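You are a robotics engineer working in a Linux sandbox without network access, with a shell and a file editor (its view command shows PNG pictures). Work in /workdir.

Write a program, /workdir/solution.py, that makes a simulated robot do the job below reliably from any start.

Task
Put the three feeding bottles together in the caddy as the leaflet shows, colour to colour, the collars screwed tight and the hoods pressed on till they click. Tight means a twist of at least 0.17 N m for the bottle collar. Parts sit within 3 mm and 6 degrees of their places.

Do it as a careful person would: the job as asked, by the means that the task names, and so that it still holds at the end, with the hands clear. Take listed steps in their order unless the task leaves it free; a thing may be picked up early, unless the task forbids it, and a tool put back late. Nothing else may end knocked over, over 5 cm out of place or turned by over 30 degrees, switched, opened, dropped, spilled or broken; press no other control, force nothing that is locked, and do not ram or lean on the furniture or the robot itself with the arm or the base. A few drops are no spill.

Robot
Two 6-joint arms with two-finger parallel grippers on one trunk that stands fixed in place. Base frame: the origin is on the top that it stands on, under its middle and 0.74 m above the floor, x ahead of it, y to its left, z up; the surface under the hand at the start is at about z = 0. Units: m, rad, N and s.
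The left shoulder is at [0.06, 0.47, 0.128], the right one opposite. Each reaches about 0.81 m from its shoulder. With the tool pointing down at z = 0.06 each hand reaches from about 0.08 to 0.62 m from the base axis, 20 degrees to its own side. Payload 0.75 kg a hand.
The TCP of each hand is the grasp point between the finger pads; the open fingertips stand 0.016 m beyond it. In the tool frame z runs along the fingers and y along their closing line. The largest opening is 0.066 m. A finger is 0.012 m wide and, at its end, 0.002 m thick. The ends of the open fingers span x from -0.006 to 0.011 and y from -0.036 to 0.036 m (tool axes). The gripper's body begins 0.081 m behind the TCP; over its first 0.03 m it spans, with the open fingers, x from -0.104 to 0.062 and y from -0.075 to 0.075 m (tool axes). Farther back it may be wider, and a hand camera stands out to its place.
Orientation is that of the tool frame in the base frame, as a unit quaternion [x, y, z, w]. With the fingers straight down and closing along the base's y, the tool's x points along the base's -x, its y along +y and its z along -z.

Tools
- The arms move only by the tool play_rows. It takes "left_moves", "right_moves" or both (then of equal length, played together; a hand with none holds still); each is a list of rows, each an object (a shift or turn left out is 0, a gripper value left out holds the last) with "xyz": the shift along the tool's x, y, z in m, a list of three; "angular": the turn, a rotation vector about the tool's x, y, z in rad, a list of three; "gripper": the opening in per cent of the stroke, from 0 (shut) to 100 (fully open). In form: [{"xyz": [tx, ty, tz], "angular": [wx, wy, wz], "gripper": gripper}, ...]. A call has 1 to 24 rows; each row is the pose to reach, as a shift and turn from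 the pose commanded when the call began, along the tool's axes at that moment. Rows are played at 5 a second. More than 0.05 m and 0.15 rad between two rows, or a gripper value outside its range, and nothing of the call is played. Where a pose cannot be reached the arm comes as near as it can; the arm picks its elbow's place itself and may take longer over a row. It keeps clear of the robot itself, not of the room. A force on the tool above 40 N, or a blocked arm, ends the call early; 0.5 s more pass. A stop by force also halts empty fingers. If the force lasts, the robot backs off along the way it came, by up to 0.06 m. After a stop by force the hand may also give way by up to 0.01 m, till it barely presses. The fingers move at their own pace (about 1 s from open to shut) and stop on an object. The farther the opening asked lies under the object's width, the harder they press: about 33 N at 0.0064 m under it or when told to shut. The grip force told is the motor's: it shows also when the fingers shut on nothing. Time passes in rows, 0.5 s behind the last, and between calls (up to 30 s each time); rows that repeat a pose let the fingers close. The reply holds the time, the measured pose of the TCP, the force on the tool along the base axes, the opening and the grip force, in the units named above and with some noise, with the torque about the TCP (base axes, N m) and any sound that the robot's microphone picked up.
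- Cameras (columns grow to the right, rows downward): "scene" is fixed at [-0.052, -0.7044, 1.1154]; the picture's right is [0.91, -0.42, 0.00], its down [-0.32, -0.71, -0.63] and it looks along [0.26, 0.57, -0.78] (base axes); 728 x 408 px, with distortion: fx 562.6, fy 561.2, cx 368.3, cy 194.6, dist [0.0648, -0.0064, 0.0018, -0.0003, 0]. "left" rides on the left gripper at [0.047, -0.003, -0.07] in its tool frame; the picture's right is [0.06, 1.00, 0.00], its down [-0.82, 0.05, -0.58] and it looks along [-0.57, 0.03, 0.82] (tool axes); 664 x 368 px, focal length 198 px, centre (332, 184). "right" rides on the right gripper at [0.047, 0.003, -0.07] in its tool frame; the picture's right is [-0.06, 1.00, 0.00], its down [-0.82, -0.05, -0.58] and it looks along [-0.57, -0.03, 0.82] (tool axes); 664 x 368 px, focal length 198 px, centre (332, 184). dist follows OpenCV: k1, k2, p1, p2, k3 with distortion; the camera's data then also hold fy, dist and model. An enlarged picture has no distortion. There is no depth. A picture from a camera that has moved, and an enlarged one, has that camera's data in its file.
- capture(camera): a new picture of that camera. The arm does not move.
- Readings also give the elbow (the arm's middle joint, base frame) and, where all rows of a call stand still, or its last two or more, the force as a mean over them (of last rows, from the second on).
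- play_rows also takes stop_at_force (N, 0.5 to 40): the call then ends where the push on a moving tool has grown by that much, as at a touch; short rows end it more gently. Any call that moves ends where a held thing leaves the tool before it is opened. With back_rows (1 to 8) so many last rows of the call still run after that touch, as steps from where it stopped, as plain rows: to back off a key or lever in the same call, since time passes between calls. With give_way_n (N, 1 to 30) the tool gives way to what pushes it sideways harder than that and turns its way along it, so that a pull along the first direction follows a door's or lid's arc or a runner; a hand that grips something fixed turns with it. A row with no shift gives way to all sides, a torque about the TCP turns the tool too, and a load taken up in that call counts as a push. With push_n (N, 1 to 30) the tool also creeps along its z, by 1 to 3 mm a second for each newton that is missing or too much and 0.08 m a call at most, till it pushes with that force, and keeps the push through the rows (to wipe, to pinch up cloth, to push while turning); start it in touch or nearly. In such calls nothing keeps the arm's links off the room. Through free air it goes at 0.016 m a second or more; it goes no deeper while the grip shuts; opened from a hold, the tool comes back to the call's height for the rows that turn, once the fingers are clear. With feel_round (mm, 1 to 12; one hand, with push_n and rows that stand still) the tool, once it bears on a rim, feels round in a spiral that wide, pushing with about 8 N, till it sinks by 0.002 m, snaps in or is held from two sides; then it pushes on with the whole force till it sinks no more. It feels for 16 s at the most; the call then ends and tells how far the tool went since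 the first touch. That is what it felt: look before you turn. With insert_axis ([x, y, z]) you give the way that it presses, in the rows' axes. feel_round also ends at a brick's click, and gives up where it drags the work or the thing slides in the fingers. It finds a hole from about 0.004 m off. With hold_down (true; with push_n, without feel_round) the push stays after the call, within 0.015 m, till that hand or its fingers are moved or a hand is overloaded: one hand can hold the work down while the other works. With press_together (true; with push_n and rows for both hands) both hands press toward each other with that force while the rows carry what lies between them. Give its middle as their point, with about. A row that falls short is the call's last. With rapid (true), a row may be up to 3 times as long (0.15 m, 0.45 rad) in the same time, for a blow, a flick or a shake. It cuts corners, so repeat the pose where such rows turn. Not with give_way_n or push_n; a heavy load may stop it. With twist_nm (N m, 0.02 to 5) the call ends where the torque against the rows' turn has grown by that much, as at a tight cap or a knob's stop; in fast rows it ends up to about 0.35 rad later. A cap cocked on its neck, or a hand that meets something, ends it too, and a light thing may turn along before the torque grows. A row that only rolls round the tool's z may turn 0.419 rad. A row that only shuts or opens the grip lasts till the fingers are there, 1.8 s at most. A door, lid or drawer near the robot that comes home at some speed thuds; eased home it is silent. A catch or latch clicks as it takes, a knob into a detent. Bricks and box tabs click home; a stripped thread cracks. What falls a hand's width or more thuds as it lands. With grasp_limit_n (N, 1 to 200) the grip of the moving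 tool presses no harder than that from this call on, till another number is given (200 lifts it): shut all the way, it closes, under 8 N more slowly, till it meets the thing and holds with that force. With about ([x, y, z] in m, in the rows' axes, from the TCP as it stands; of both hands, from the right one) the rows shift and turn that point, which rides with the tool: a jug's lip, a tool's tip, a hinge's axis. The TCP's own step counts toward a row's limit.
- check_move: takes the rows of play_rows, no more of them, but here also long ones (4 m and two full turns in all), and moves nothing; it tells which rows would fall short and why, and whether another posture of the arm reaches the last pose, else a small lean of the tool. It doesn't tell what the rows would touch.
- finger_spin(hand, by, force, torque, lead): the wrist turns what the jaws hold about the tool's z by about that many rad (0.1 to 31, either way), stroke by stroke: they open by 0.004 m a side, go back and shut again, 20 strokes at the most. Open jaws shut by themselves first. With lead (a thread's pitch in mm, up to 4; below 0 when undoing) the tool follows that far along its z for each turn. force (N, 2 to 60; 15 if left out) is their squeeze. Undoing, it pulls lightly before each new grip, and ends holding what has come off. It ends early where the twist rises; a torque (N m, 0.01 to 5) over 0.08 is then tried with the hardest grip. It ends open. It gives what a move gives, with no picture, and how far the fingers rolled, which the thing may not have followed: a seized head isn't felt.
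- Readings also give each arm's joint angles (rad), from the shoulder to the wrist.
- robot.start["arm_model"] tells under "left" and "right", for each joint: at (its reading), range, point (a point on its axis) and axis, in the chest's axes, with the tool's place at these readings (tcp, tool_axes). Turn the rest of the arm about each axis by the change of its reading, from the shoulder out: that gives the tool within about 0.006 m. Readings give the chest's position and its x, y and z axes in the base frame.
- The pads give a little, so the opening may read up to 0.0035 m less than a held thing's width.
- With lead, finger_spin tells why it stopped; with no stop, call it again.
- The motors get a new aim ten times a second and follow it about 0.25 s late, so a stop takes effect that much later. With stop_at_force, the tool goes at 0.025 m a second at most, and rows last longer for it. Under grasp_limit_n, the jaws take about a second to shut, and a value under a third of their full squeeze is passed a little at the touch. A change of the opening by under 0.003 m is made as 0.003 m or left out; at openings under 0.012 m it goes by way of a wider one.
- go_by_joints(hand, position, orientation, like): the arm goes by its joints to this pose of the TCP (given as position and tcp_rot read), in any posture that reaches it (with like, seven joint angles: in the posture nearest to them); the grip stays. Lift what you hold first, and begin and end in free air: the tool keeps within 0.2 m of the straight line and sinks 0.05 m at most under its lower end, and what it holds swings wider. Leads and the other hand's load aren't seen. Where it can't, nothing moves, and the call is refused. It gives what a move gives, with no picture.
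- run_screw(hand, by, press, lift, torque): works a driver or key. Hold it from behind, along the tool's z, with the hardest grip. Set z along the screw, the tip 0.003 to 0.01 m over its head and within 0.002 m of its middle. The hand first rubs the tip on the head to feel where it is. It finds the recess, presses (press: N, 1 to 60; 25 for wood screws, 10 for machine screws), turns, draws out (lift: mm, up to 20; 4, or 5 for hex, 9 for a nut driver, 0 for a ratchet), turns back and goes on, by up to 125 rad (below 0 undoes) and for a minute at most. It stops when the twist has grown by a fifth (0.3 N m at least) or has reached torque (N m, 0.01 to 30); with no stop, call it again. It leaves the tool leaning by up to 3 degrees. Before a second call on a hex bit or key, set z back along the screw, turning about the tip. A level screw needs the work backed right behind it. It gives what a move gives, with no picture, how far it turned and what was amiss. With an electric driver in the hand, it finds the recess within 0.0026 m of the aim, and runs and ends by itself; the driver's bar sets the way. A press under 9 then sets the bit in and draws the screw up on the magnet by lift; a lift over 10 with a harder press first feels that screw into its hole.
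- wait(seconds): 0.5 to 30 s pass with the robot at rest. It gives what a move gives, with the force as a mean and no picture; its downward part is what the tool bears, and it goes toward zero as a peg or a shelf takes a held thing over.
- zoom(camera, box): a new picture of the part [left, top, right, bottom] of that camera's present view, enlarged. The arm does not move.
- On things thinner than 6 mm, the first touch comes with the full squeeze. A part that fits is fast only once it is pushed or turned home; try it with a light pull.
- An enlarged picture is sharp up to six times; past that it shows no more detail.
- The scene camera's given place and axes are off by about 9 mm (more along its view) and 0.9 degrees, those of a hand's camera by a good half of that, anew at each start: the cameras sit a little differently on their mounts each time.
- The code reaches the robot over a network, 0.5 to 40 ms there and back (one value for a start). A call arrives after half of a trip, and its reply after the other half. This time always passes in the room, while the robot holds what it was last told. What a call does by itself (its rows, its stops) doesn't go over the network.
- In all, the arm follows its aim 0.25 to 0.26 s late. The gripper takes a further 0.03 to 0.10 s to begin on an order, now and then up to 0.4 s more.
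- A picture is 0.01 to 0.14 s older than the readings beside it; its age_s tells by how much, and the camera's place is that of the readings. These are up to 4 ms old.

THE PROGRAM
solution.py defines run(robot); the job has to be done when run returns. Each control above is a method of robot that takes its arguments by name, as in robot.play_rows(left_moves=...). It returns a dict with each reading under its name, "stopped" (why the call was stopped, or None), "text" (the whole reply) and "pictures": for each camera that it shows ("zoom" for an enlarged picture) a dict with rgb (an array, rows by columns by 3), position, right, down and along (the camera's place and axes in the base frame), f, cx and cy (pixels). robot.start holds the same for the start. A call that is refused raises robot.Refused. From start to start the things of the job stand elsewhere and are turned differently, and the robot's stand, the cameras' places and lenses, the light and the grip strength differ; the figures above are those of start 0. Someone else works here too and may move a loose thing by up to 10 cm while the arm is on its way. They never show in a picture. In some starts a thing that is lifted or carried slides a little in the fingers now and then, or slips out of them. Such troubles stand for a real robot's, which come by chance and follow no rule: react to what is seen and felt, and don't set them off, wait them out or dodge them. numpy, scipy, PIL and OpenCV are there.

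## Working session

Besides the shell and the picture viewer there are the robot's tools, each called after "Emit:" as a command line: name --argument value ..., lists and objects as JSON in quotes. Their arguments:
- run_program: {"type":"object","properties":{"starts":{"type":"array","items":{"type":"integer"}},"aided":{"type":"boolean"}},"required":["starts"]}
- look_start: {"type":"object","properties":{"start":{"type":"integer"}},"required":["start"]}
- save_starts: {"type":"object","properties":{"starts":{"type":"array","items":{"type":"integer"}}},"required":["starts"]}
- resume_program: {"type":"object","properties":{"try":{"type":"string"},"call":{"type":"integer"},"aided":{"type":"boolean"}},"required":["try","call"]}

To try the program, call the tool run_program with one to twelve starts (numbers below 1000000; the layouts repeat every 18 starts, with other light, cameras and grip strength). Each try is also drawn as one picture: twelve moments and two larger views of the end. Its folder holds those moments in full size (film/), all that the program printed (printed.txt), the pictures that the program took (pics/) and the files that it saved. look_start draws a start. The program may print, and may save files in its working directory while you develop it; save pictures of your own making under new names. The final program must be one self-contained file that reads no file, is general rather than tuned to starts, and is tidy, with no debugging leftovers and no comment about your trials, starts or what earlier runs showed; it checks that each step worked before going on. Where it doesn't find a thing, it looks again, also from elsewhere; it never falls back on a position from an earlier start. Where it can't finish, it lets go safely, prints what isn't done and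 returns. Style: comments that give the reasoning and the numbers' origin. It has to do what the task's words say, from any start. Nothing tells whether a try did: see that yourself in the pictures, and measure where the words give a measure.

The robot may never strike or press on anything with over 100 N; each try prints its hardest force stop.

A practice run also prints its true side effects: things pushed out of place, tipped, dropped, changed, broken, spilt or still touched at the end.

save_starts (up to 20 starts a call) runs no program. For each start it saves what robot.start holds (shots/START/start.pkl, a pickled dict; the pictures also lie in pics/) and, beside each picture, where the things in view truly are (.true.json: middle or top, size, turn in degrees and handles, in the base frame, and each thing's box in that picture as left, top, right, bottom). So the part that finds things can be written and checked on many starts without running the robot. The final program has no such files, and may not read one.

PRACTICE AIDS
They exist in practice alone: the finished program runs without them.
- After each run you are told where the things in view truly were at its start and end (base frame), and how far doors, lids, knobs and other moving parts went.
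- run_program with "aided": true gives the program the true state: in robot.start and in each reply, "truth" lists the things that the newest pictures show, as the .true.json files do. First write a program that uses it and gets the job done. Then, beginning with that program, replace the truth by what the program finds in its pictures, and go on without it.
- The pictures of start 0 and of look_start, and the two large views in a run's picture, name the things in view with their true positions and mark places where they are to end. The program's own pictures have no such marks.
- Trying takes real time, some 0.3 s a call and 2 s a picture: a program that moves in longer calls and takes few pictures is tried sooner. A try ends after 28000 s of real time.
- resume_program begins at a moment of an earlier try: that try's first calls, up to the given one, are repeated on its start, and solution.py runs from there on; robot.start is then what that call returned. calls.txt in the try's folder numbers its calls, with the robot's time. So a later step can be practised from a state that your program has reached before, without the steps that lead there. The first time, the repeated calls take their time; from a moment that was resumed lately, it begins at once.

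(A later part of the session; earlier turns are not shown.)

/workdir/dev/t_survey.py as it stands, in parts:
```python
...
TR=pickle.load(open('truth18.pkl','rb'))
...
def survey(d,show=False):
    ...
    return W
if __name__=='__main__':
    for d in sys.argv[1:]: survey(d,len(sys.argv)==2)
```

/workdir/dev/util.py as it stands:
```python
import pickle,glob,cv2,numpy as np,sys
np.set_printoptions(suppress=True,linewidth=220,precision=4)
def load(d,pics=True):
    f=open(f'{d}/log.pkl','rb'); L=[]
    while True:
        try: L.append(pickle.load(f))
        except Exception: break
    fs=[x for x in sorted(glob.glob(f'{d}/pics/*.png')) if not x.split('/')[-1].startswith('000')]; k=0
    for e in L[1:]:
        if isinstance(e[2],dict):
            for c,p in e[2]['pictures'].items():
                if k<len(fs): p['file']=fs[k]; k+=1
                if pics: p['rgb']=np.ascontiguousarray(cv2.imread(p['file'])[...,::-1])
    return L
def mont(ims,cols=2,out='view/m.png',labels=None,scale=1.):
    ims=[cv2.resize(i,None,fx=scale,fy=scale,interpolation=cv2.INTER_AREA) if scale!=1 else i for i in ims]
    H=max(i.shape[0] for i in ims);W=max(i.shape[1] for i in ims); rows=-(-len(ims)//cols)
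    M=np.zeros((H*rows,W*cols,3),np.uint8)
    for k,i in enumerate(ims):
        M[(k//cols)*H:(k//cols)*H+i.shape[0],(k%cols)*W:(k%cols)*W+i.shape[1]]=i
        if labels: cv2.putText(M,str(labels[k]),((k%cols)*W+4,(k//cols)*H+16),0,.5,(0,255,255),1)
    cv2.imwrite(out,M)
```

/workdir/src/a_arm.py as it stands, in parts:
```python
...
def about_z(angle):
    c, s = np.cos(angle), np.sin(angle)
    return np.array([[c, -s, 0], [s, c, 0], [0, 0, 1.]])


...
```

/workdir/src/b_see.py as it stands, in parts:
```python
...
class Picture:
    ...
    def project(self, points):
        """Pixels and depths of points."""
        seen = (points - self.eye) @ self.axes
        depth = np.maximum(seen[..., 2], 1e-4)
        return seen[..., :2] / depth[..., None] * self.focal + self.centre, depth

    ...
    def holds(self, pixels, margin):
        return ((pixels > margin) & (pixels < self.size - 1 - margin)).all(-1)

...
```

```bash
cd /workdir && python dev/t_survey.py runs/015_start3 && python - <<'E'
import pickle
T=pickle.load(open('truth18.pkl','rb'))
for t in T[0]: print(t)
E
```

```text
3 10.8s 13/13 12/17 7/17 15/18 4/18 3/18 12/18 6/18 7/18 16/18 2/18 2/18 18/18 err [6.  7.8] false [] missing [] weak []
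      [-10, 4, -6, 51, 0, 7, 0, 1, 5, 1, 15, 0, -3, 2, -13, 11, -17, 72, 3, 0, -8, -7, -6, 1] sd [2.8, 3.1, 6.6, 1.7, 5.5, 8.3, 0.8, 0.7, 1.6, 1.4, 1.6, 7.9]
{'name': 'bottle caddy', 'centre': [0.355, 0.124, 0.017], 'size': [0.29, 0.094, 0.034], 'yaw': -91.0, 'tilt': 0, 'foot_top_z': [0.0, 0.034], 'box': [424, 66, 662, 144]}
{'name': 'vented feeding bottle', 'centre': [0.299, 0.473, 0.056], 'size': [0.052, 0.052, 0.112], 'yaw': 53.0, 'tilt': 0, 'foot_top_z': [0.0, 0.112]}
{'name': 'bottle vent', 'centre': [0.303, 0.569, 0.016], 'size': [0.037, 0.037, 0.031], 'yaw': -146.0, 'tilt': 0, 'foot_top_z': [0.0, 0.031]}
{'name': 'bottle teat', 'centre': [0.259, 0.317, 0.019], 'size': [0.037, 0.037, 0.038], 'yaw': 61.0, 'tilt': 0, 'foot_top_z': [0.0, 0.038]}
{'name': 'vented feeding bottle', 'centre': [0.132, 0.209, 0.056], 'size': [0.052, 0.052, 0.112], 'yaw': -174.0, 'tilt': 0, 'foot_top_z': [0.0, 0.112]}
{'name': 'bottle vent', 'centre': [0.533, 0.414, 0.016], 'size': [0.037, 0.037, 0.031], 'yaw': 44.0, 'tilt': 0, 'foot_top_z': [0.0, 0.031]}
{'name': 'bottle teat', 'centre': [0.45, 0.142, 0.019], 'size': [0.037, 0.037, 0.038], 'yaw': 94.0, 'tilt': 0, 'foot_top_z': [0.0, 0.038], 'box': [504, 157, 528, 169]}
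{'name': 'vented feeding bottle', 'centre': [0.233, 0.213, 0.056], 'size': [0.052, 0.052, 0.112], 'yaw': 45.0, 'tilt': 0, 'foot_top_z': [0.0, 0.112], 'box': [647, 0, 664, 15]}
{'name': 'bottle vent', 'centre': [0.475, 0.33, 0.016], 'size': [0.037, 0.037, 0.031], 'yaw': 27.0, 'tilt': 0, 'foot_top_z': [0.0, 0.031], 'box': [607, 168, 645, 176]}
{'name': 'bottle teat', 'centre': [0.441, -0.225, 0.019], 'size': [0.037, 0.037, 0.038], 'yaw': -172.0, 'tilt': 0, 'foot_top_z': [0.0, 0.038], 'box': [282, 162, 305, 186]}
{'name': 'bottle collar', 'centre': [0.23, 0.004, 0.013], 'size': [0.052, 0.052, 0.026], 'yaw': 131.0, 'tilt': 0, 'foot_top_z': [0.0, 0.026], 'box': [450, 0, 507, 24]}
{'name': 'bottle hood', 'centre': [0.529, 0.072, 0.025], 'size': [0.052, 0.052, 0.049], 'yaw': -20.0, 'tilt': 0, 'foot_top_z': [0.0, 0.049], 'box': [452, 200, 478, 225]}
{'name': 'bottle collar', 'centre': [0.535, -0.15, 0.013], 'size': [0.052, 0.052, 0.026], 'yaw': 141.0, 'tilt': 0, 'foot_top_z': [0.0, 0.026], 'box': [326, 201, 353, 229]}
{'name': 'bottle hood', 'centre': [0.341, -0.204, 0.025], 'size': [0.052, 0.052, 0.049], 'yaw': 63.0, 'tilt': 0, 'foot_top_z': [0.0, 0.049], 'box': [275, 90, 316, 135]}
{'name': 'bottle collar', 'centre': [0.511, -0.242, 0.013], 'size': [0.052, 0.052, 0.026], 'yaw': 114.0, 'tilt': 0, 'foot_top_z': [0.0, 0.026], 'box': [275, 193, 305, 222]}
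{'name': 'bottle hood', 'centre': [0.356, -0.328, 0.025], 'size': [0.052, 0.052, 0.049], 'yaw': -66.0, 'tilt': 0, 'foot_top_z': [0.0, 0.049], 'box': [182, 107, 234, 151]}
```

View /workdir/view/m.png

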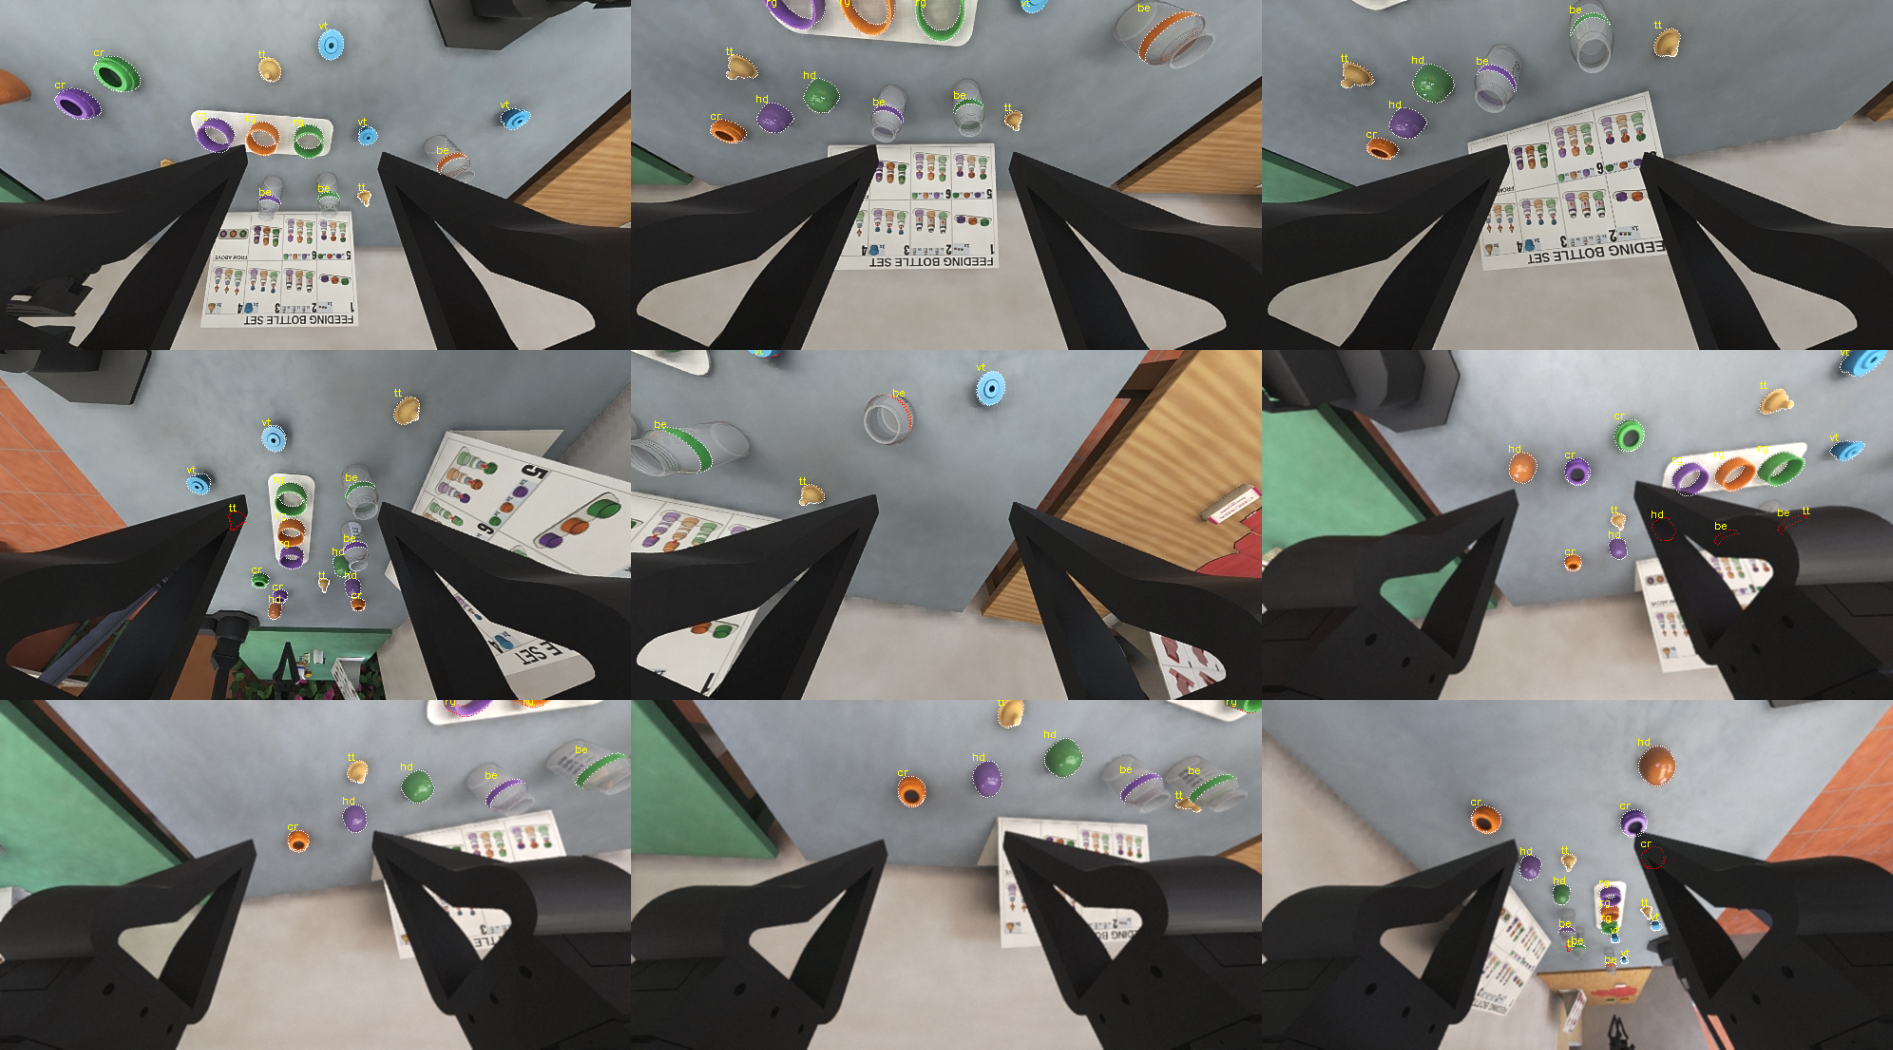

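View /workdir/start0/pics/000_scene.png

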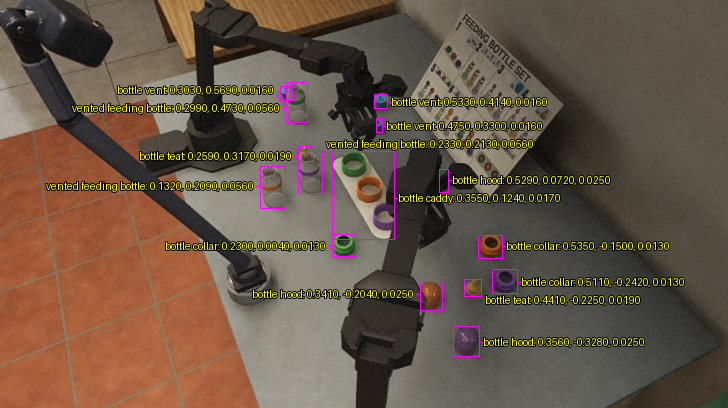

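```bash
cd /workdir && cat dev/e7.py dev/e8.py; sed -n 1,200p dev/ctl.py | head -70; python - <<'E'
import pickle
s=pickle.load(open('shots/0/start.pkl','rb'))
for h in('left','right'):
    m=s['arm_model'][h]
    print([ (j['range']) for j in m['joints']] if 'joints' in m else m)
E
```

```text
QC=np.array([-0.70136, 0.1209, 1.70797, 0.00987, 1.28185, 1.91673])
def pushq(h,q,F):
    t=q; d=np.array([np.cos(t[0]),np.sin(t[0]),0]); r=(fk(h,t)[0]-SH[h])@d; re=L1*np.sin(t[1]+A0); rw=re+L2*np.sin(t[1]+t[2])
    return np.array([0,r/350,(r-re)/350,0,(r-rw)/100,0])*F
def exp(x,robot):
    h='left'; G=np.array([.356,.2185,0]); x.cmd[h]=fk(h,QC)
    tmv(x,h,G+UP*.21,x.pose(h)[1]); tmv(x,h,G+UP*.21,ori(azof(h,G),.3)); x.call('capture',camera=h,tag='collar done')
    S=np.array([.529,.072,0]); Rs=ori(azof(h,S),.3); Rd=ori(azof(h,G),.3)
    tmv(x,h,S+UP*.12,Rs,grip=100); x.call('capture',camera=h,tag='hood above');tmv(x,h,S+UP*.07,Rs); x.call('capture',camera=h,tag='hood above'); tmv(x,h,S+UP*.023,Rs,fine=1); x.call('capture',camera=h,tag='hood pre')
    x.grip(h,0); x.call('capture',camera=h,tag='hood held'); zg=tpose(x,h)[0][2]; o=Rs.T@(S+UP*zg-tpose(x,h)[0]); o[1]=0
    tmv(x,h,S+UP*.12,Rs); tmv(x,h,(S+G)/2+UP*.2,Rs); tmv(x,h,G+UP*.2,Rd); r=x.call('capture',camera=h,tag='hood over'); tr(x,r,G); D=G-Rd@o
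    for z in(.15,.135,.128): 
        x.say('  foot to',z); tmv(x,h,D+UP*(z+zg),Rd,v=.015,fine=1); r=x.call('capture',camera=h,tag='hood near'); tr(x,r,G)
    q0=ik(h,*fk(h,ik(h,D+UP*(.1205+zg),Rd)-OFF[h])); c,b=band(h,q0)
    for F in(0,5,10,15,20,25,30):
        x.say(' push',F); q=q0+c+b*[0,1,1,0,0,0]+pushq(h,q0,F); x.play(h,[q]*3); x.rep(h); r=x.call('zoom',camera=h,box=[200,60,464,206],tag='press'); tr(x,r,G)
    x.play(h,[q0+c]*3); x.grip(h,100); tmv(x,h,G+UP*.22,Rd); r=x.call('capture',camera=h,tag='hood done'); tr(x,r,G); szoom(x,G+UP*.1)
OFF={'left':np.array([-.76,-5.28,10.49,-9.66,-25.3,83.27])*1e-3,'right':np.array([-8.81,-1.85,3.2,17.91,3.93,-17.21])*1e-3}
def run(robot):
    robot=Recorder(robot); L,R=Arm(robot,'left'),Arm(robot,'right'); L.offsets,R.offsets=OFF['left'],OFF['right']
    def at(a,p,head,lean):
        s=stance_at(a.hand,np.array(p),0,lean); s[3]=head-s[1] if head is not None else 0; return s
    def rep(a,tag): say(robot.n,tag,robot.clock,a.pose()[0].round(4),a.gap,robot.last.get(a.hand+'_grasp_force'))
    R.glide(at(R,[.3,-.19,.22],None,.6),rest=2)
    for head in(-np.pi/2+.1,0,np.pi/2-.3,):
        L.glide(at(L,[.38,.05,.22],head,0),rest=2); robot.capture(camera='right'); rep(L,'shape')
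    R.glide(np.array([.3,-.3,.25,0,0]))
    S=np.array([.259,.317,0])
    L.glide(at(L,S+UP*.2,None,.25),at(L,S+UP*.07,None,.25))
    for z,force in((.024,3),(.024,6),(.024,12),(.04,4),(.04,33)):
        L.settle(at(L,S+UP*z,None,.25)); rep(L,'pre'); robot.capture(camera='left'); L.grip(0,force); rep(L,f'held {force}'); robot.capture(camera='left')
        L.glide(at(L,S+UP*(z+.03),None,.25),rest=3); rep(L,'lifted'); robot.capture(camera='left'); L.glide(at(L,S+UP*(z+.001),None,.25),pace=.01); L.grip(.05); rep(L,'open')
    S=np.array([.341,-.204,0]); L.glide(at(L,[.259,.317,.2],None,.25)); R.glide(at(R,S+UP*.2,None,.25),at(R,S+UP*.08,None,.25))
    for z,force in((.024,5),(.024,12),(.024,200)):
        R.settle(at(R,S+UP*z,None,.25)); rep(R,'pre'); robot.capture(camera='right'); R.grip(0,force); rep(R,f'held {force}'); robot.capture(camera='right')
        R.glide(at(R,S+UP*(z+.03),None,.25),rest=3); rep(R,'lifted'); robot.capture(camera='right'); R.glide(at(R,S+UP*(z+.001),None,.25),pace=.01); R.grip(.066); rep(R,'open')
def band(h,t):
    b=t[1]+t[2]; R=fk(h,t)[1]; d=np.array([np.cos(t[0]),np.sin(t[0]),0]); rt=L3*R[:,2]@d
    u=L1*np.sin(t[1]+A0)+L2*np.sin(b)+.3*rt
    c=np.array([0,-13.2-64*(u-.3),-6,0,-1.5-20*rt,0]); w=np.array([2.5,13.7+31*(u-.3),7,2.7,3.8,3])
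    return c*1e-3,w*1e-3
class Y(X):
    def q(s,h): return canon(h,s.last[h+'_joint angles'])
    def sync(s,h):
        p,R=s.pose(h); s.goto(h,p+[0,0,.005],R)
    def plan(s,h,p,R,v=.035,va=.11,hold=0,comp=True):
        p0,R0=s.pose(h); w=Rot.from_matrix(R0.T@R).as_rotvec()
        n=int(np.ceil(1.5*max(np.linalg.norm(p-p0)/v,np.linalg.norm(w)/va)))+1; out=[]; qp=ik(h,p0,R0)
        for i in range(1,n+1):
            f=i/n; f=f*f*(3-2*f); q=ik(h,p0+f*(p-p0),R0@Rot.from_rotvec(f*w).as_matrix())
            if q is None: raise ValueError('reach')
            if i==1: sg=np.zeros(6); q0=qp
            dq=q-qp; sg=np.where(np.abs(dq)>1e-3/n,np.sign(dq),sg*0); c,b=band(h,q); out.append(q+c+sg*b); qp=q
        return out+[out[-1]]*hold,q,sg
    def play(s,h,qs,grip=None,tag=None,**k):
        for i in range(0,len(qs),24):
            cp,cR=s.cmd[h]; rows=[]
            for q in qs[i:i+24]:
                p,R=fk(h,q); rows.append(dict(xyz=(cR.T@(p-cp)).tolist(),angular=Rot.from_matrix(cR.T@R).as_rotvec().tolist()))
                if grip is not None: rows[-1]['gripper']=grip
            s.cmd[h]=(p,R); r=s.call('play_rows',tag,**{h+'_moves':rows},**k)
            if r['stopped']: s.say('STOP',r['text']); break
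        return r
    def mv(s,h,p,R,v=.035,va=.11,hold=0,grip=None,tag=None,**k):
        p=np.array(p,float); qs,q,sg=s.plan(h,p,R,v,va,hold); r=s.play(h,qs,grip,tag,**k); pm,Rm=s.pose(h); L=s.last
        s.log[-1]+=(dict(want=q,sg=sg,n=len(qs),qc=qs[-1]),)
        s.say('   ',h,'t',L['clock'],'p',pm.round(4),'err mm',((pm-p)*1e3).round(1),'mrad',((ik(h,pm,Rm)-q)*1e3).round(0),'F',L[h+'_wrist_force'],'gap',L[h+'_finger_gap'],L[h+'_grasp_force'],L.get('sound',''))
        return r
def polar(h,r,az,z): return SH[h]*[1,1,0]+[r*np.cos(az),r*np.sin(az),z]
def zoom_at(x,h,pic,P,size,tag):
    d=np.array(P)-pic['position']; z=d@pic['along']; u=pic['cx']+pic['f']*(d@pic['right'])/z; v=pic['cy']+pic['f']*(d@pic['down'])/z
    H,W=pic['rgb'].shape[:2]; hh=min(H/2,max(H/12,pic['f']*(size/2/z+.05))); hw=hh*W/H
    u=np.clip(u,hw,W-hw); v=np.clip(v,hh,H-hh)
    return x.call('zoom',camera=h,box=[int(u-hw),int(v-hh),int(u+hw),int(v+hh)],tag=tag)
OFF={'left':np.array([-.76,-5.28,10.49,-9.66,-25.3,83.27])*1e-3,'right':np.array([-8.81,-1.85,3.2,17.91,3.93,-17.21])*1e-3}
UP=np.array([0,0,1.])
def tpose(x,h): return fk(h,ik(h,*x.pose(h))+OFF[h])
def tmv(x,h,p,R,fine=0,**k):
    pr,Rr=fk(h,ik(h,np.array(p,float),R)-OFF[h]); r=x.mv(h,pr,Rr,**k)
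    for i in range(fine):
        if np.linalg.norm(x.pose(h)[0]-pr)<.0008: break
        r=x.mv(h,pr,Rr)
    return r
def szoom(x,P,size=.25,tag=None):
    pic=x.r.start['pictures']['scene'] if 'scene' in x.r.start['pictures'] else SCENE
    r=zoom_at(x,'scene',pic,P,size-.1,tag); tr(x,r,P); return r
def tr(x,r,P):
    for t in r.get('truth',[]):
        if np.hypot(*(np.array(t['centre'])-P)[:2])<.04 or 'caddy' in t['name']: x.say('      TRUTH',t['name'],t['centre'],'yaw',t['yaw'],'tilt',t['tilt'],t['foot_top_z'])
SCENE=dict(position=np.array([-0.052,-0.7044,1.1154]),right=np.array([0.9089,-0.4169,0.0]),down=np.array([-0.3234,-0.7051,-0.6311]),along=np.array([0.2631,0.5736,-0.7757]),f=562.6,cx=368.3,cy=194.6,rgb=np.zeros((408,728,3)))
def extra(x,r):
    t=[l for l in r['text'].split('\n') if not any(l.startswith(k) for k in('left_','right_','chest','clock','left joints','right joints'))]
    if t: x.say('      TEXT',t)
{'at': [0.89605, 0.24976, 0.0, 1.28945, -0.00052, 1.6174, 0.89518], 'range': [[-3.05433, 3.05433], [-1.81514, 1.22173], [0.0, 0.0], [0.03491, 3.10669], [-3.05433, 3.05433], [-1.8326, 2.19911], [-3.05433, 3.05433]], 'point': [[0.06, 0.47, -0.048], [0.06, 0.47, 0.0], [0.06, 0.47, 0.0], [0.1424, 0.367, 0.276], [0.2672, 0.2109, 0.2823], [0.3297, 0.1329, 0.2855], [0.3287, 0.1341, 0.1807]], 'axis': [[0.0, 0.0, -1.0], [0.7809, 0.6246, 0.0], [0.0, 0.0, 0.0], [0.7809, 0.6246, 0.0], [-0.6243, 0.7805, -0.0316], [0.7809, 0.6247, 0.0006], [0.009, -0.0121, 0.9999]], 'slides': [False, False, False, False, False, False, False], 'tcp': [0.328, 0.1353, 0.0857], 'tool_axes': [[-1.0, 0.0001, 0.0082], [0.0001, 0.9999, 0.0121], [-0.0082, 0.0121, -0.9999]]}
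{'at': [0.88191, 0.16528, 0.0, 1.40394, 0.0014, 1.58249, 0.87965], 'range': [[-3.05433, 3.05433], [-1.81514, 1.22173], [0.0, 0.0], [0.03491, 3.10669], [-3.05433, 3.05433], [-1.8326, 2.19911], [-3.05433, 3.05433]], 'point': [[0.06, -0.47, -0.048], [0.06, -0.47, 0.0], [0.06, -0.47, 0.0], [0.1287, -0.3865, 0.2861], [0.2559, -0.2322, 0.2865], [0.3194, -0.155, 0.2866], [0.3186, -0.1557, 0.1819]], 'axis': [[0.0, 0.0, 1.0], [-0.7719, 0.6357, 0.0], [0.0, 0.0, 0.0], [-0.7719, 0.6357, 0.0], [0.6357, 0.7719, 0.0016], [-0.7719, 0.6357, 0.0015], [-0.0075, -0.0068, -0.9999]], 'slides': [False, False, False, False, False, False, False], 'tcp': [0.318, -0.1563, 0.0869], 'tool_axes': [[-1.0, -0.0014, 0.0068], [-0.0015, 1.0, -0.0068], [-0.0067, -0.0068, -1.0]]}
```

```bash
cd /workdir && cat > dev/t_leaf0.py <<'E'
exec(open('dev/t_survey.py').read().split("if __name__")[0])
from scipy.optimize import minimize
def edgepts(x,y,yaw,w,L,tilt,m):
    # points inside/outside of bottom, sides, top
    R=about_z(yaw); up=np.array([np.cos(tilt),0,np.sin(tilt)]); s=np.array([0,1.,0])
    u=np.linspace(-.45,.45,12); v=np.linspace(.05,.95,10)
    I=[];O=[]
    for k,l in((1,I),(-1,O)):
        l+=[a*w*s+k*m*up for a in u]+[a*w*s+(L-k*m)*up for a in u]+[b*L*up+g*(w/2-k*m)*s for b in v for g in(-1,1)]
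    return [np.array(p)@R.T+[x,y,0] for p in(I,O)]
def score(pics,p,m):
    I,O=edgepts(*p,m); t=0
    for pic in pics:
        a,da=pic.project(I); b,db=pic.project(O); ok=pic.holds(a,2)&pic.holds(b,2)&(da>.05)&~pic.at(pic.dark,a)&~pic.at(pic.dark,b)
        g=[cv2.remap(pic.grey,q.astype(np.float32)[None],None,cv2.INTER_LINEAR)[0] for q in(a,b)]
        t+=np.clip(g[0]-g[1],-20,50)[ok].sum()
    return t
for d in sorted(glob.glob('runs/015_*')):
    W=survey(d); pics=[p for n,s,p in W.pics]
    best=max(((score(pics[::2],(x,y,0,.36,.3,1.05),.007),x,y) for x in np.arange(.5,.68,.01) for y in np.arange(-.25,.4,.02)))
    p=np.array([best[1],best[2],0,.36,.3,1.05])
    for m in(.012,.006,.003):
        sc=np.array([.01,.01,.03,.02,.03,.05])
        r=minimize(lambda z:-score(pics,p+z*sc,m),np.zeros(6),method='Nelder-Mead',options=dict(initial_simplex=np.vstack([np.zeros(6),np.eye(6)]),maxfev=500)); p=p+r.x*sc
    print('LEAF',d,p.round(3),-r.fun, 'ring yaw',[t['yaw'] for t in TR[int(d.split('start')[1])%18] if 'caddy' in t['name']])
E
python dev/t_leaf0.py | grep LEAF
```

```text
LEAF runs/015_start0 [0.626 0.217 0.014 0.383 0.246 1.121] 4893.587890625 ring yaw [-91.0]
LEAF runs/015_start11 [ 0.616  0.085 -0.028  0.383  0.304  1.08 ] 8377.1484375 ring yaw [-88.0]
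LEAF runs/015_start14 [ 0.598  0.044 -0.002  0.373  0.304  1.059] 4756.3525390625 ring yaw [-107.0]
LEAF runs/015_start16 [0.612 0.074 0.012 0.37  0.303 1.062] 7669.94189453125 ring yaw [142.0]
LEAF runs/015_start3 [0.615 0.112 0.054 0.352 0.302 1.07 ] 7995.37841796875 ring yaw [-92.0]
LEAF runs/015_start4 [0.545 0.13  0.029 0.355 0.314 1.099] 5580.892578125 ring yaw [-92.0]
LEAF runs/015_start5 [0.604 0.132 0.056 0.331 0.303 1.074] 7275.7646484375 ring yaw [172.0]
LEAF runs/015_start8 [ 0.552  0.085 -0.002  0.36   0.304  1.063] 9403.279296875 ring yaw [-92.0]
```

```bash
cd /workdir && cat dev/e6.py; grep -v TRUTH runs/011_start0/printed.txt | tail -60 | cut -c1-220; ls runs/011_start0 runs/012_start0
```

```text
def pushq(h,q,F):
    t=q; d=np.array([np.cos(t[0]),np.sin(t[0]),0]); r=(fk(h,t)[0]-SH[h])@d; re=L1*np.sin(t[1]+A0); rw=re+L2*np.sin(t[1]+t[2])
    return np.array([0,r/350,(r-re)/350,0,(r-rw)/50,0])*F
def exp(x,robot):
    h='left'; G=np.array([.3562,.2185,0])
    x.cmd[h]=fk(h,QC)
    def look():
        r=x.call('zoom',camera=h,box=[200,60,464,206]); x.say('     ',[(t['name'].split()[-1],t['centre'],t['yaw'],t['tilt']) for t in r['truth'] if np.hypot(*(np.array(t['centre'])-G)[:2])<.04 and t['name'].split()[-1] in('bottle','collar','caddy')])
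    def roll(a,n,**k):
        r=x.call('play_rows',left_moves=[dict(angular=[0,0,a*i/n]) for i in range(1,n+1)],**k); x.cmd[h]=(x.cmd[h][0],x.cmd[h][1]@rz(a)); x.rep(h); x.say('   J7',x.q(h)[5]); return r
    q0=ik(h,*x.pose(h))
    def push(F,dz=0):
        qc=ik(h,*x.cmd[h]); p,R=fk(h,q0); q=ik(h,p+UP*dz,R); c,b=band(h,q); q=q+c+pushq(h,q,F)+(b*[0,1,1,0,0,0] if F>0 else b*[0,-1,-1,0,0,0]); q[5]=qc[5]
        x.play(h,[qc+(q-qc)*f for f in(.25,.5,.75,1,1)]); x.rep(h)
    push(20); look(); roll(2.,6); look()
    for s in range(4):
        push(0,-.001*s); x.grip(h,95); roll(-4,10); x.grip(h,0); push(20+3*s,-.001*s); look()
        for i in range(4):
            roll(1.,4); look()
            if x.last['left_moment'][2]>.45: return
QC=np.array([-0.70222,  0.151  ,  1.72536,  0.00966,  1.27865, -0.08327])
runs/011_start0:
calls.txt
film
film.png
log.pkl
log.txt
pics
printed.txt
solution.py

runs/012_start0:
calls.txt
film
film.png
log.pkl
log.txt
pics
printed.txt
solution.py
```

```bash
cd /workdir && cut -c1-200 runs/011_start0/log.txt | tail -72; grep -n "push\|snap\|TRUTH bottle hood" runs/012_start0/log.txt | cut -c1-160 | tail -30; cat runs/011_start0/printed.txt | head
```

```text
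      [('bottle', [0.356, 0.218, 0.061], 5.0, 1), ('collar', [0.355, 0.218, 0.118], 6.0, 1)]
#31 play_rows None 3.3s pics=[] stopped=None
    left t 130.3 p [0.3569 0.2217 0.1252] err mm [ 3.5 -3.  13.6] deg [-1.47 -1.84  1.49] F [0.7, -1.2, 20.6] M [0.26, 0.04, 0.33] gap 0.0494 31.4
   J7 1.89
#32 zoom None 1.2s pics=['zoom'] stopped=None
      [('bottle', [0.356, 0.218, 0.061], -24.0, 0), ('collar', [0.356, 0.219, 0.118], -50.0, 1)]
#33 play_rows None 3.0s pics=[] stopped=None
    left t 131.9 p [0.3583 0.2213 0.1275] err mm [ -2.1   2.5 -15. ] deg [ 1.64  1.83 -0.03] F [-5.3, 4.8, -1.6] M [-0.15, -0.03, 0.04] gap 0.0494 31.8
#34 play_rows None 2.0s pics=[] stopped=None
    left t 132.8 p [0.3586 0.2205 0.1278] err mm [ -1.8   1.7 -14.7] deg [ 1.53  1.8  -0.06] F [-0.4, -1.1, -4.3] M [0.27, 0.17, -0.01] gap 0.0624 0.1
#35 play_rows None 2.5s pics=[] stopped=None
    left t 135.4 p [0.3591 0.2205 0.1287] err mm [ -1.3   1.7 -13.8] deg [ 1.47  1.71 -0.94] F [-2.3, 1.2, -6.0] M [-0.11, -0.29, 0.02] gap 0.0624 0.0
   J7 -2.065
#36 play_rows None 2.4s pics=[] stopped=None
    left t 136.8 p [0.3591 0.2203 0.1291] err mm [ -1.3   1.5 -13.4] deg [ 1.45  1.55 -0.14] F [0.7, -0.6, -0.2] M [-0.06, 0.04, 0.03] gap 0.0504 32.2
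#37 play_rows None 2.9s pics=[] stopped=None
    left t 138.3 p [0.358  0.2211 0.1265] err mm [ 5.2 -4.1 17.8] deg [-1.95 -2.37  0.19] F [5.9, -5.1, 24.6] M [0.0, 0.17, 0.12] gap 0.0502 32.1
#38 zoom None 1.2s pics=['zoom'] stopped=None
      [('bottle', [0.357, 0.218, 0.061], -26.0, 1), ('collar', [0.357, 0.219, 0.118], -52.0, 1)]
#39 play_rows None 3.0s pics=[] stopped=None
    left t 139.7 p [0.3571 0.2211 0.1253] err mm [ 4.3 -4.1 16.6] deg [-1.86 -2.21  1.83] F [1.6, -1.3, 23.4] M [-0.22, -0.08, 0.43] gap 0.0502 31.6
   J7 -1.112
#40 zoom None 1.5s pics=['zoom'] stopped=None
      [('bottle', [0.357, 0.218, 0.061], -76.0, 0), ('collar', [0.357, 0.218, 0.118], -108.0, 0)]
#41 play_rows None 3.2s pics=[] stopped=None
    left t 141.1 p [0.357  0.2217 0.1249] err mm [ 4.2 -3.5 16.2] deg [-1.87 -2.05  1.87] F [-3.9, 3.6, 20.0] M [-0.31, -0.26, 0.39] gap 0.0502 31.7
   J7 -0.112
#42 zoom None 1.2s pics=['zoom'] stopped=None
      [('bottle', [0.357, 0.218, 0.061], -134.0, 0), ('collar', [0.356, 0.218, 0.118], -165.0, 0)]
#43 play_rows None 3.2s pics=[] stopped=None
    left t 142.6 p [0.3578 0.2233 0.1239] err mm [ 5.  -1.9 15.2] deg [-1.52 -2.11  1.41] F [1.9, -0.3, 23.5] M [0.0, 0.19, 0.34] gap 0.0502 32.1
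   J7 0.894
#44 zoom None 1.2s pics=['zoom'] stopped=None
      [('bottle', [0.357, 0.218, 0.061], 169.0, 1), ('collar', [0.357, 0.219, 0.118], 137.0, 1)]
#45 play_rows None 3.4s pics=[] stopped=None
    left t 144.0 p [0.3588 0.2229 0.1234] err mm [ 6.  -2.3 14.7] deg [-1.73 -2.23  2.11] F [1.0, -1.0, 22.0] M [0.0, -0.08, 0.36] gap 0.0502 31.6
   J7 1.887
#46 zoom None 1.2s pics=['zoom'] stopped=None
      [('bottle', [0.357, 0.218, 0.061], 112.0, 0), ('collar', [0.357, 0.219, 0.118], 81.0, 0)]
#47 play_rows None 3.1s pics=[] stopped=None
    left t 145.6 p [0.3586 0.222  0.1239] err mm [ -1.8   3.3 -17.6] deg [1.75 1.86 0.3 ] F [-1.8, 2.7, -1.5] M [-0.05, -0.05, 0.03] gap 0.0502 32.2
#48 play_rows None 1.1s pics=[] stopped=None
    left t 146.5 p [0.3584 0.2215 0.1242] err mm [ -2.    2.8 -17.3] deg [ 1.64  1.83 -0.03] F [5.2, -3.3, -3.0] M [0.3, 0.16, -0.01] gap 0.0631 0.0
#49 play_rows None 2.4s pics=[] stopped=None
    left t 149.2 p [0.3587 0.2207 0.1262] err mm [ -1.7   2.  -15.3] deg [ 1.56  1.78 -0.62] F [2.3, -2.0, -4.8] M [0.02, -0.1, -0.02] gap 0.0631 0.1
   J7 -2.068
#50 play_rows None 3.0s pics=[] stopped=None
    left t 150.6 p [0.3592 0.2209 0.1266] err mm [ -1.2   2.2 -14.9] deg [ 1.46  1.71 -0.05] F [5.8, -4.6, -0.4] M [0.13, 0.28, 0.02] gap 0.0506 32.7
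#51 play_rows None 2.6s pics=[] stopped=None
    left t 152.1 p [0.3581 0.2216 0.1248] err mm [ 5.9 -4.1 19. ] deg [-2.07 -2.53 -0.05] F [6.9, -3.8, 26.6] M [0.06, 0.27, -0.05] gap 0.0506 32.9
#52 zoom None 1.2s pics=['zoom'] stopped=None
      [('bottle', [0.357, 0.218, 0.061], 111.0, 0), ('collar', [0.357, 0.218, 0.118], 80.0, 0)]
#53 play_rows None 2.9s pics=[] stopped=None
    left t 153.7 p [0.3569 0.2215 0.12  ] err mm [ 4.7 -4.2 14.2] deg [-1.94 -1.94  1.14] F [0.3, -1.3, 18.4] M [-0.28, -0.12, 0.23] gap 0.0492 28.1
   J7 -1.098
#54 zoom None 1.2s pics=['zoom'] stopped=None
      [('bottle', [0.356, 0.218, 0.061], 64.0, 1), ('collar', [0.356, 0.219, 0.118], 33.0, 1)]
#55 play_rows None 2.8s pics=[] stopped=None
    left t 155.2 p [0.3568 0.2225 0.1195] err mm [ 4.6 -3.2 13.7] deg [-1.47 -1.87  1.25] F [5.1, -5.6, 20.4] M [0.16, 0.02, 0.34] gap 0.0492 28.0
   J7 -0.105
#56 zoom None 1.2s pics=['zoom'] stopped=None
      [('bottle', [0.356, 0.219, 0.061], 8.0, 1), ('collar', [0.356, 0.219, 0.118], -23.0, 1)]
#57 play_rows None 2.8s pics=[] stopped=None
    left t 156.6 p [0.3574 0.2232 0.119 ] err mm [ 5.2 -2.5 13.2] deg [-1.38 -1.88  1.74] F [5.0, -4.4, 20.3] M [0.24, -0.05, 0.35] gap 0.0492 28.3
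   J7 0.89
#58 zoom None 1.2s pics=['zoom'] stopped=None
      [('bottle', [0.356, 0.219, 0.061], -48.0, 1), ('collar', [0.356, 0.22, 0.118], -79.0, 1)]
#59 play_rows None 3.1s pics=[] stopped=None
    left t 158.2 p [0.3572 0.2227 0.1181] err mm [ 5.  -3.  12.3] deg [-1.65 -1.79  1.51] F [6.5, -6.1, 21.7] M [0.02, -0.16, 0.28] gap 0.0494 28.4
   J7 1.895
#60 zoom None 1.5s pics=['zoom'] stopped=None
      [('bottle', [0.356, 0.219, 0.061], -105.0, 1), ('collar', [0.356, 0.22, 0.118], -136.0, 1)]
32:      TRUTH bottle hood [0.357, 0.217, 0.207] yaw -20.0 tilt 0 [0.182, 0.231]
42:      TRUTH bottle hood [0.356, 0.217, 0.176] yaw -21.0 tilt 0 [0.151, 0.201]
52:      TRUTH bottle hood [0.357, 0.218, 0.162] yaw -20.0 tilt 0 [0.137, 0.187]
62:      TRUTH bottle hood [0.356, 0.217, 0.153] yaw -20.0 tilt 0 [0.129, 0.178]
63: push 0
70:      TRUTH bottle hood [0.356, 0.218, 0.147] yaw -20.0 tilt 0 [0.123, 0.172]
71: push 5
78:      TRUTH bottle hood [0.357, 0.218, 0.146] yaw -20.0 tilt 0 [0.121, 0.171]
79: push 10
86:      TRUTH bottle hood [0.357, 0.218, 0.146] yaw -20.0 tilt 0 [0.121, 0.17]
87: push 15
94:      TRUTH bottle hood [0.356, 0.218, 0.145] yaw -20.0 tilt 0 [0.121, 0.17]
95: push 20
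102:      TRUTH bottle hood [0.356, 0.218, 0.145] yaw -20.0 tilt 0 [0.121, 0.17]
103: push 25
105:      TEXT ['heard: snap']
111:      TRUTH bottle hood [0.356, 0.219, 0.144] yaw -21.0 tilt 1 [0.119, 0.169]
112: push 30
119:      TRUTH bottle hood [0.355, 0.219, 0.144] yaw -21.0 tilt 1 [0.12, 0.169]
129:      TRUTH bottle hood [0.357, 0.218, 0.145] yaw -21.0 tilt 0 [0.12, 0.169]
134:      TRUTH bottle hood [0.357, 0.218, 0.145] yaw -21.0 tilt 0 [0.12, 0.169]
```

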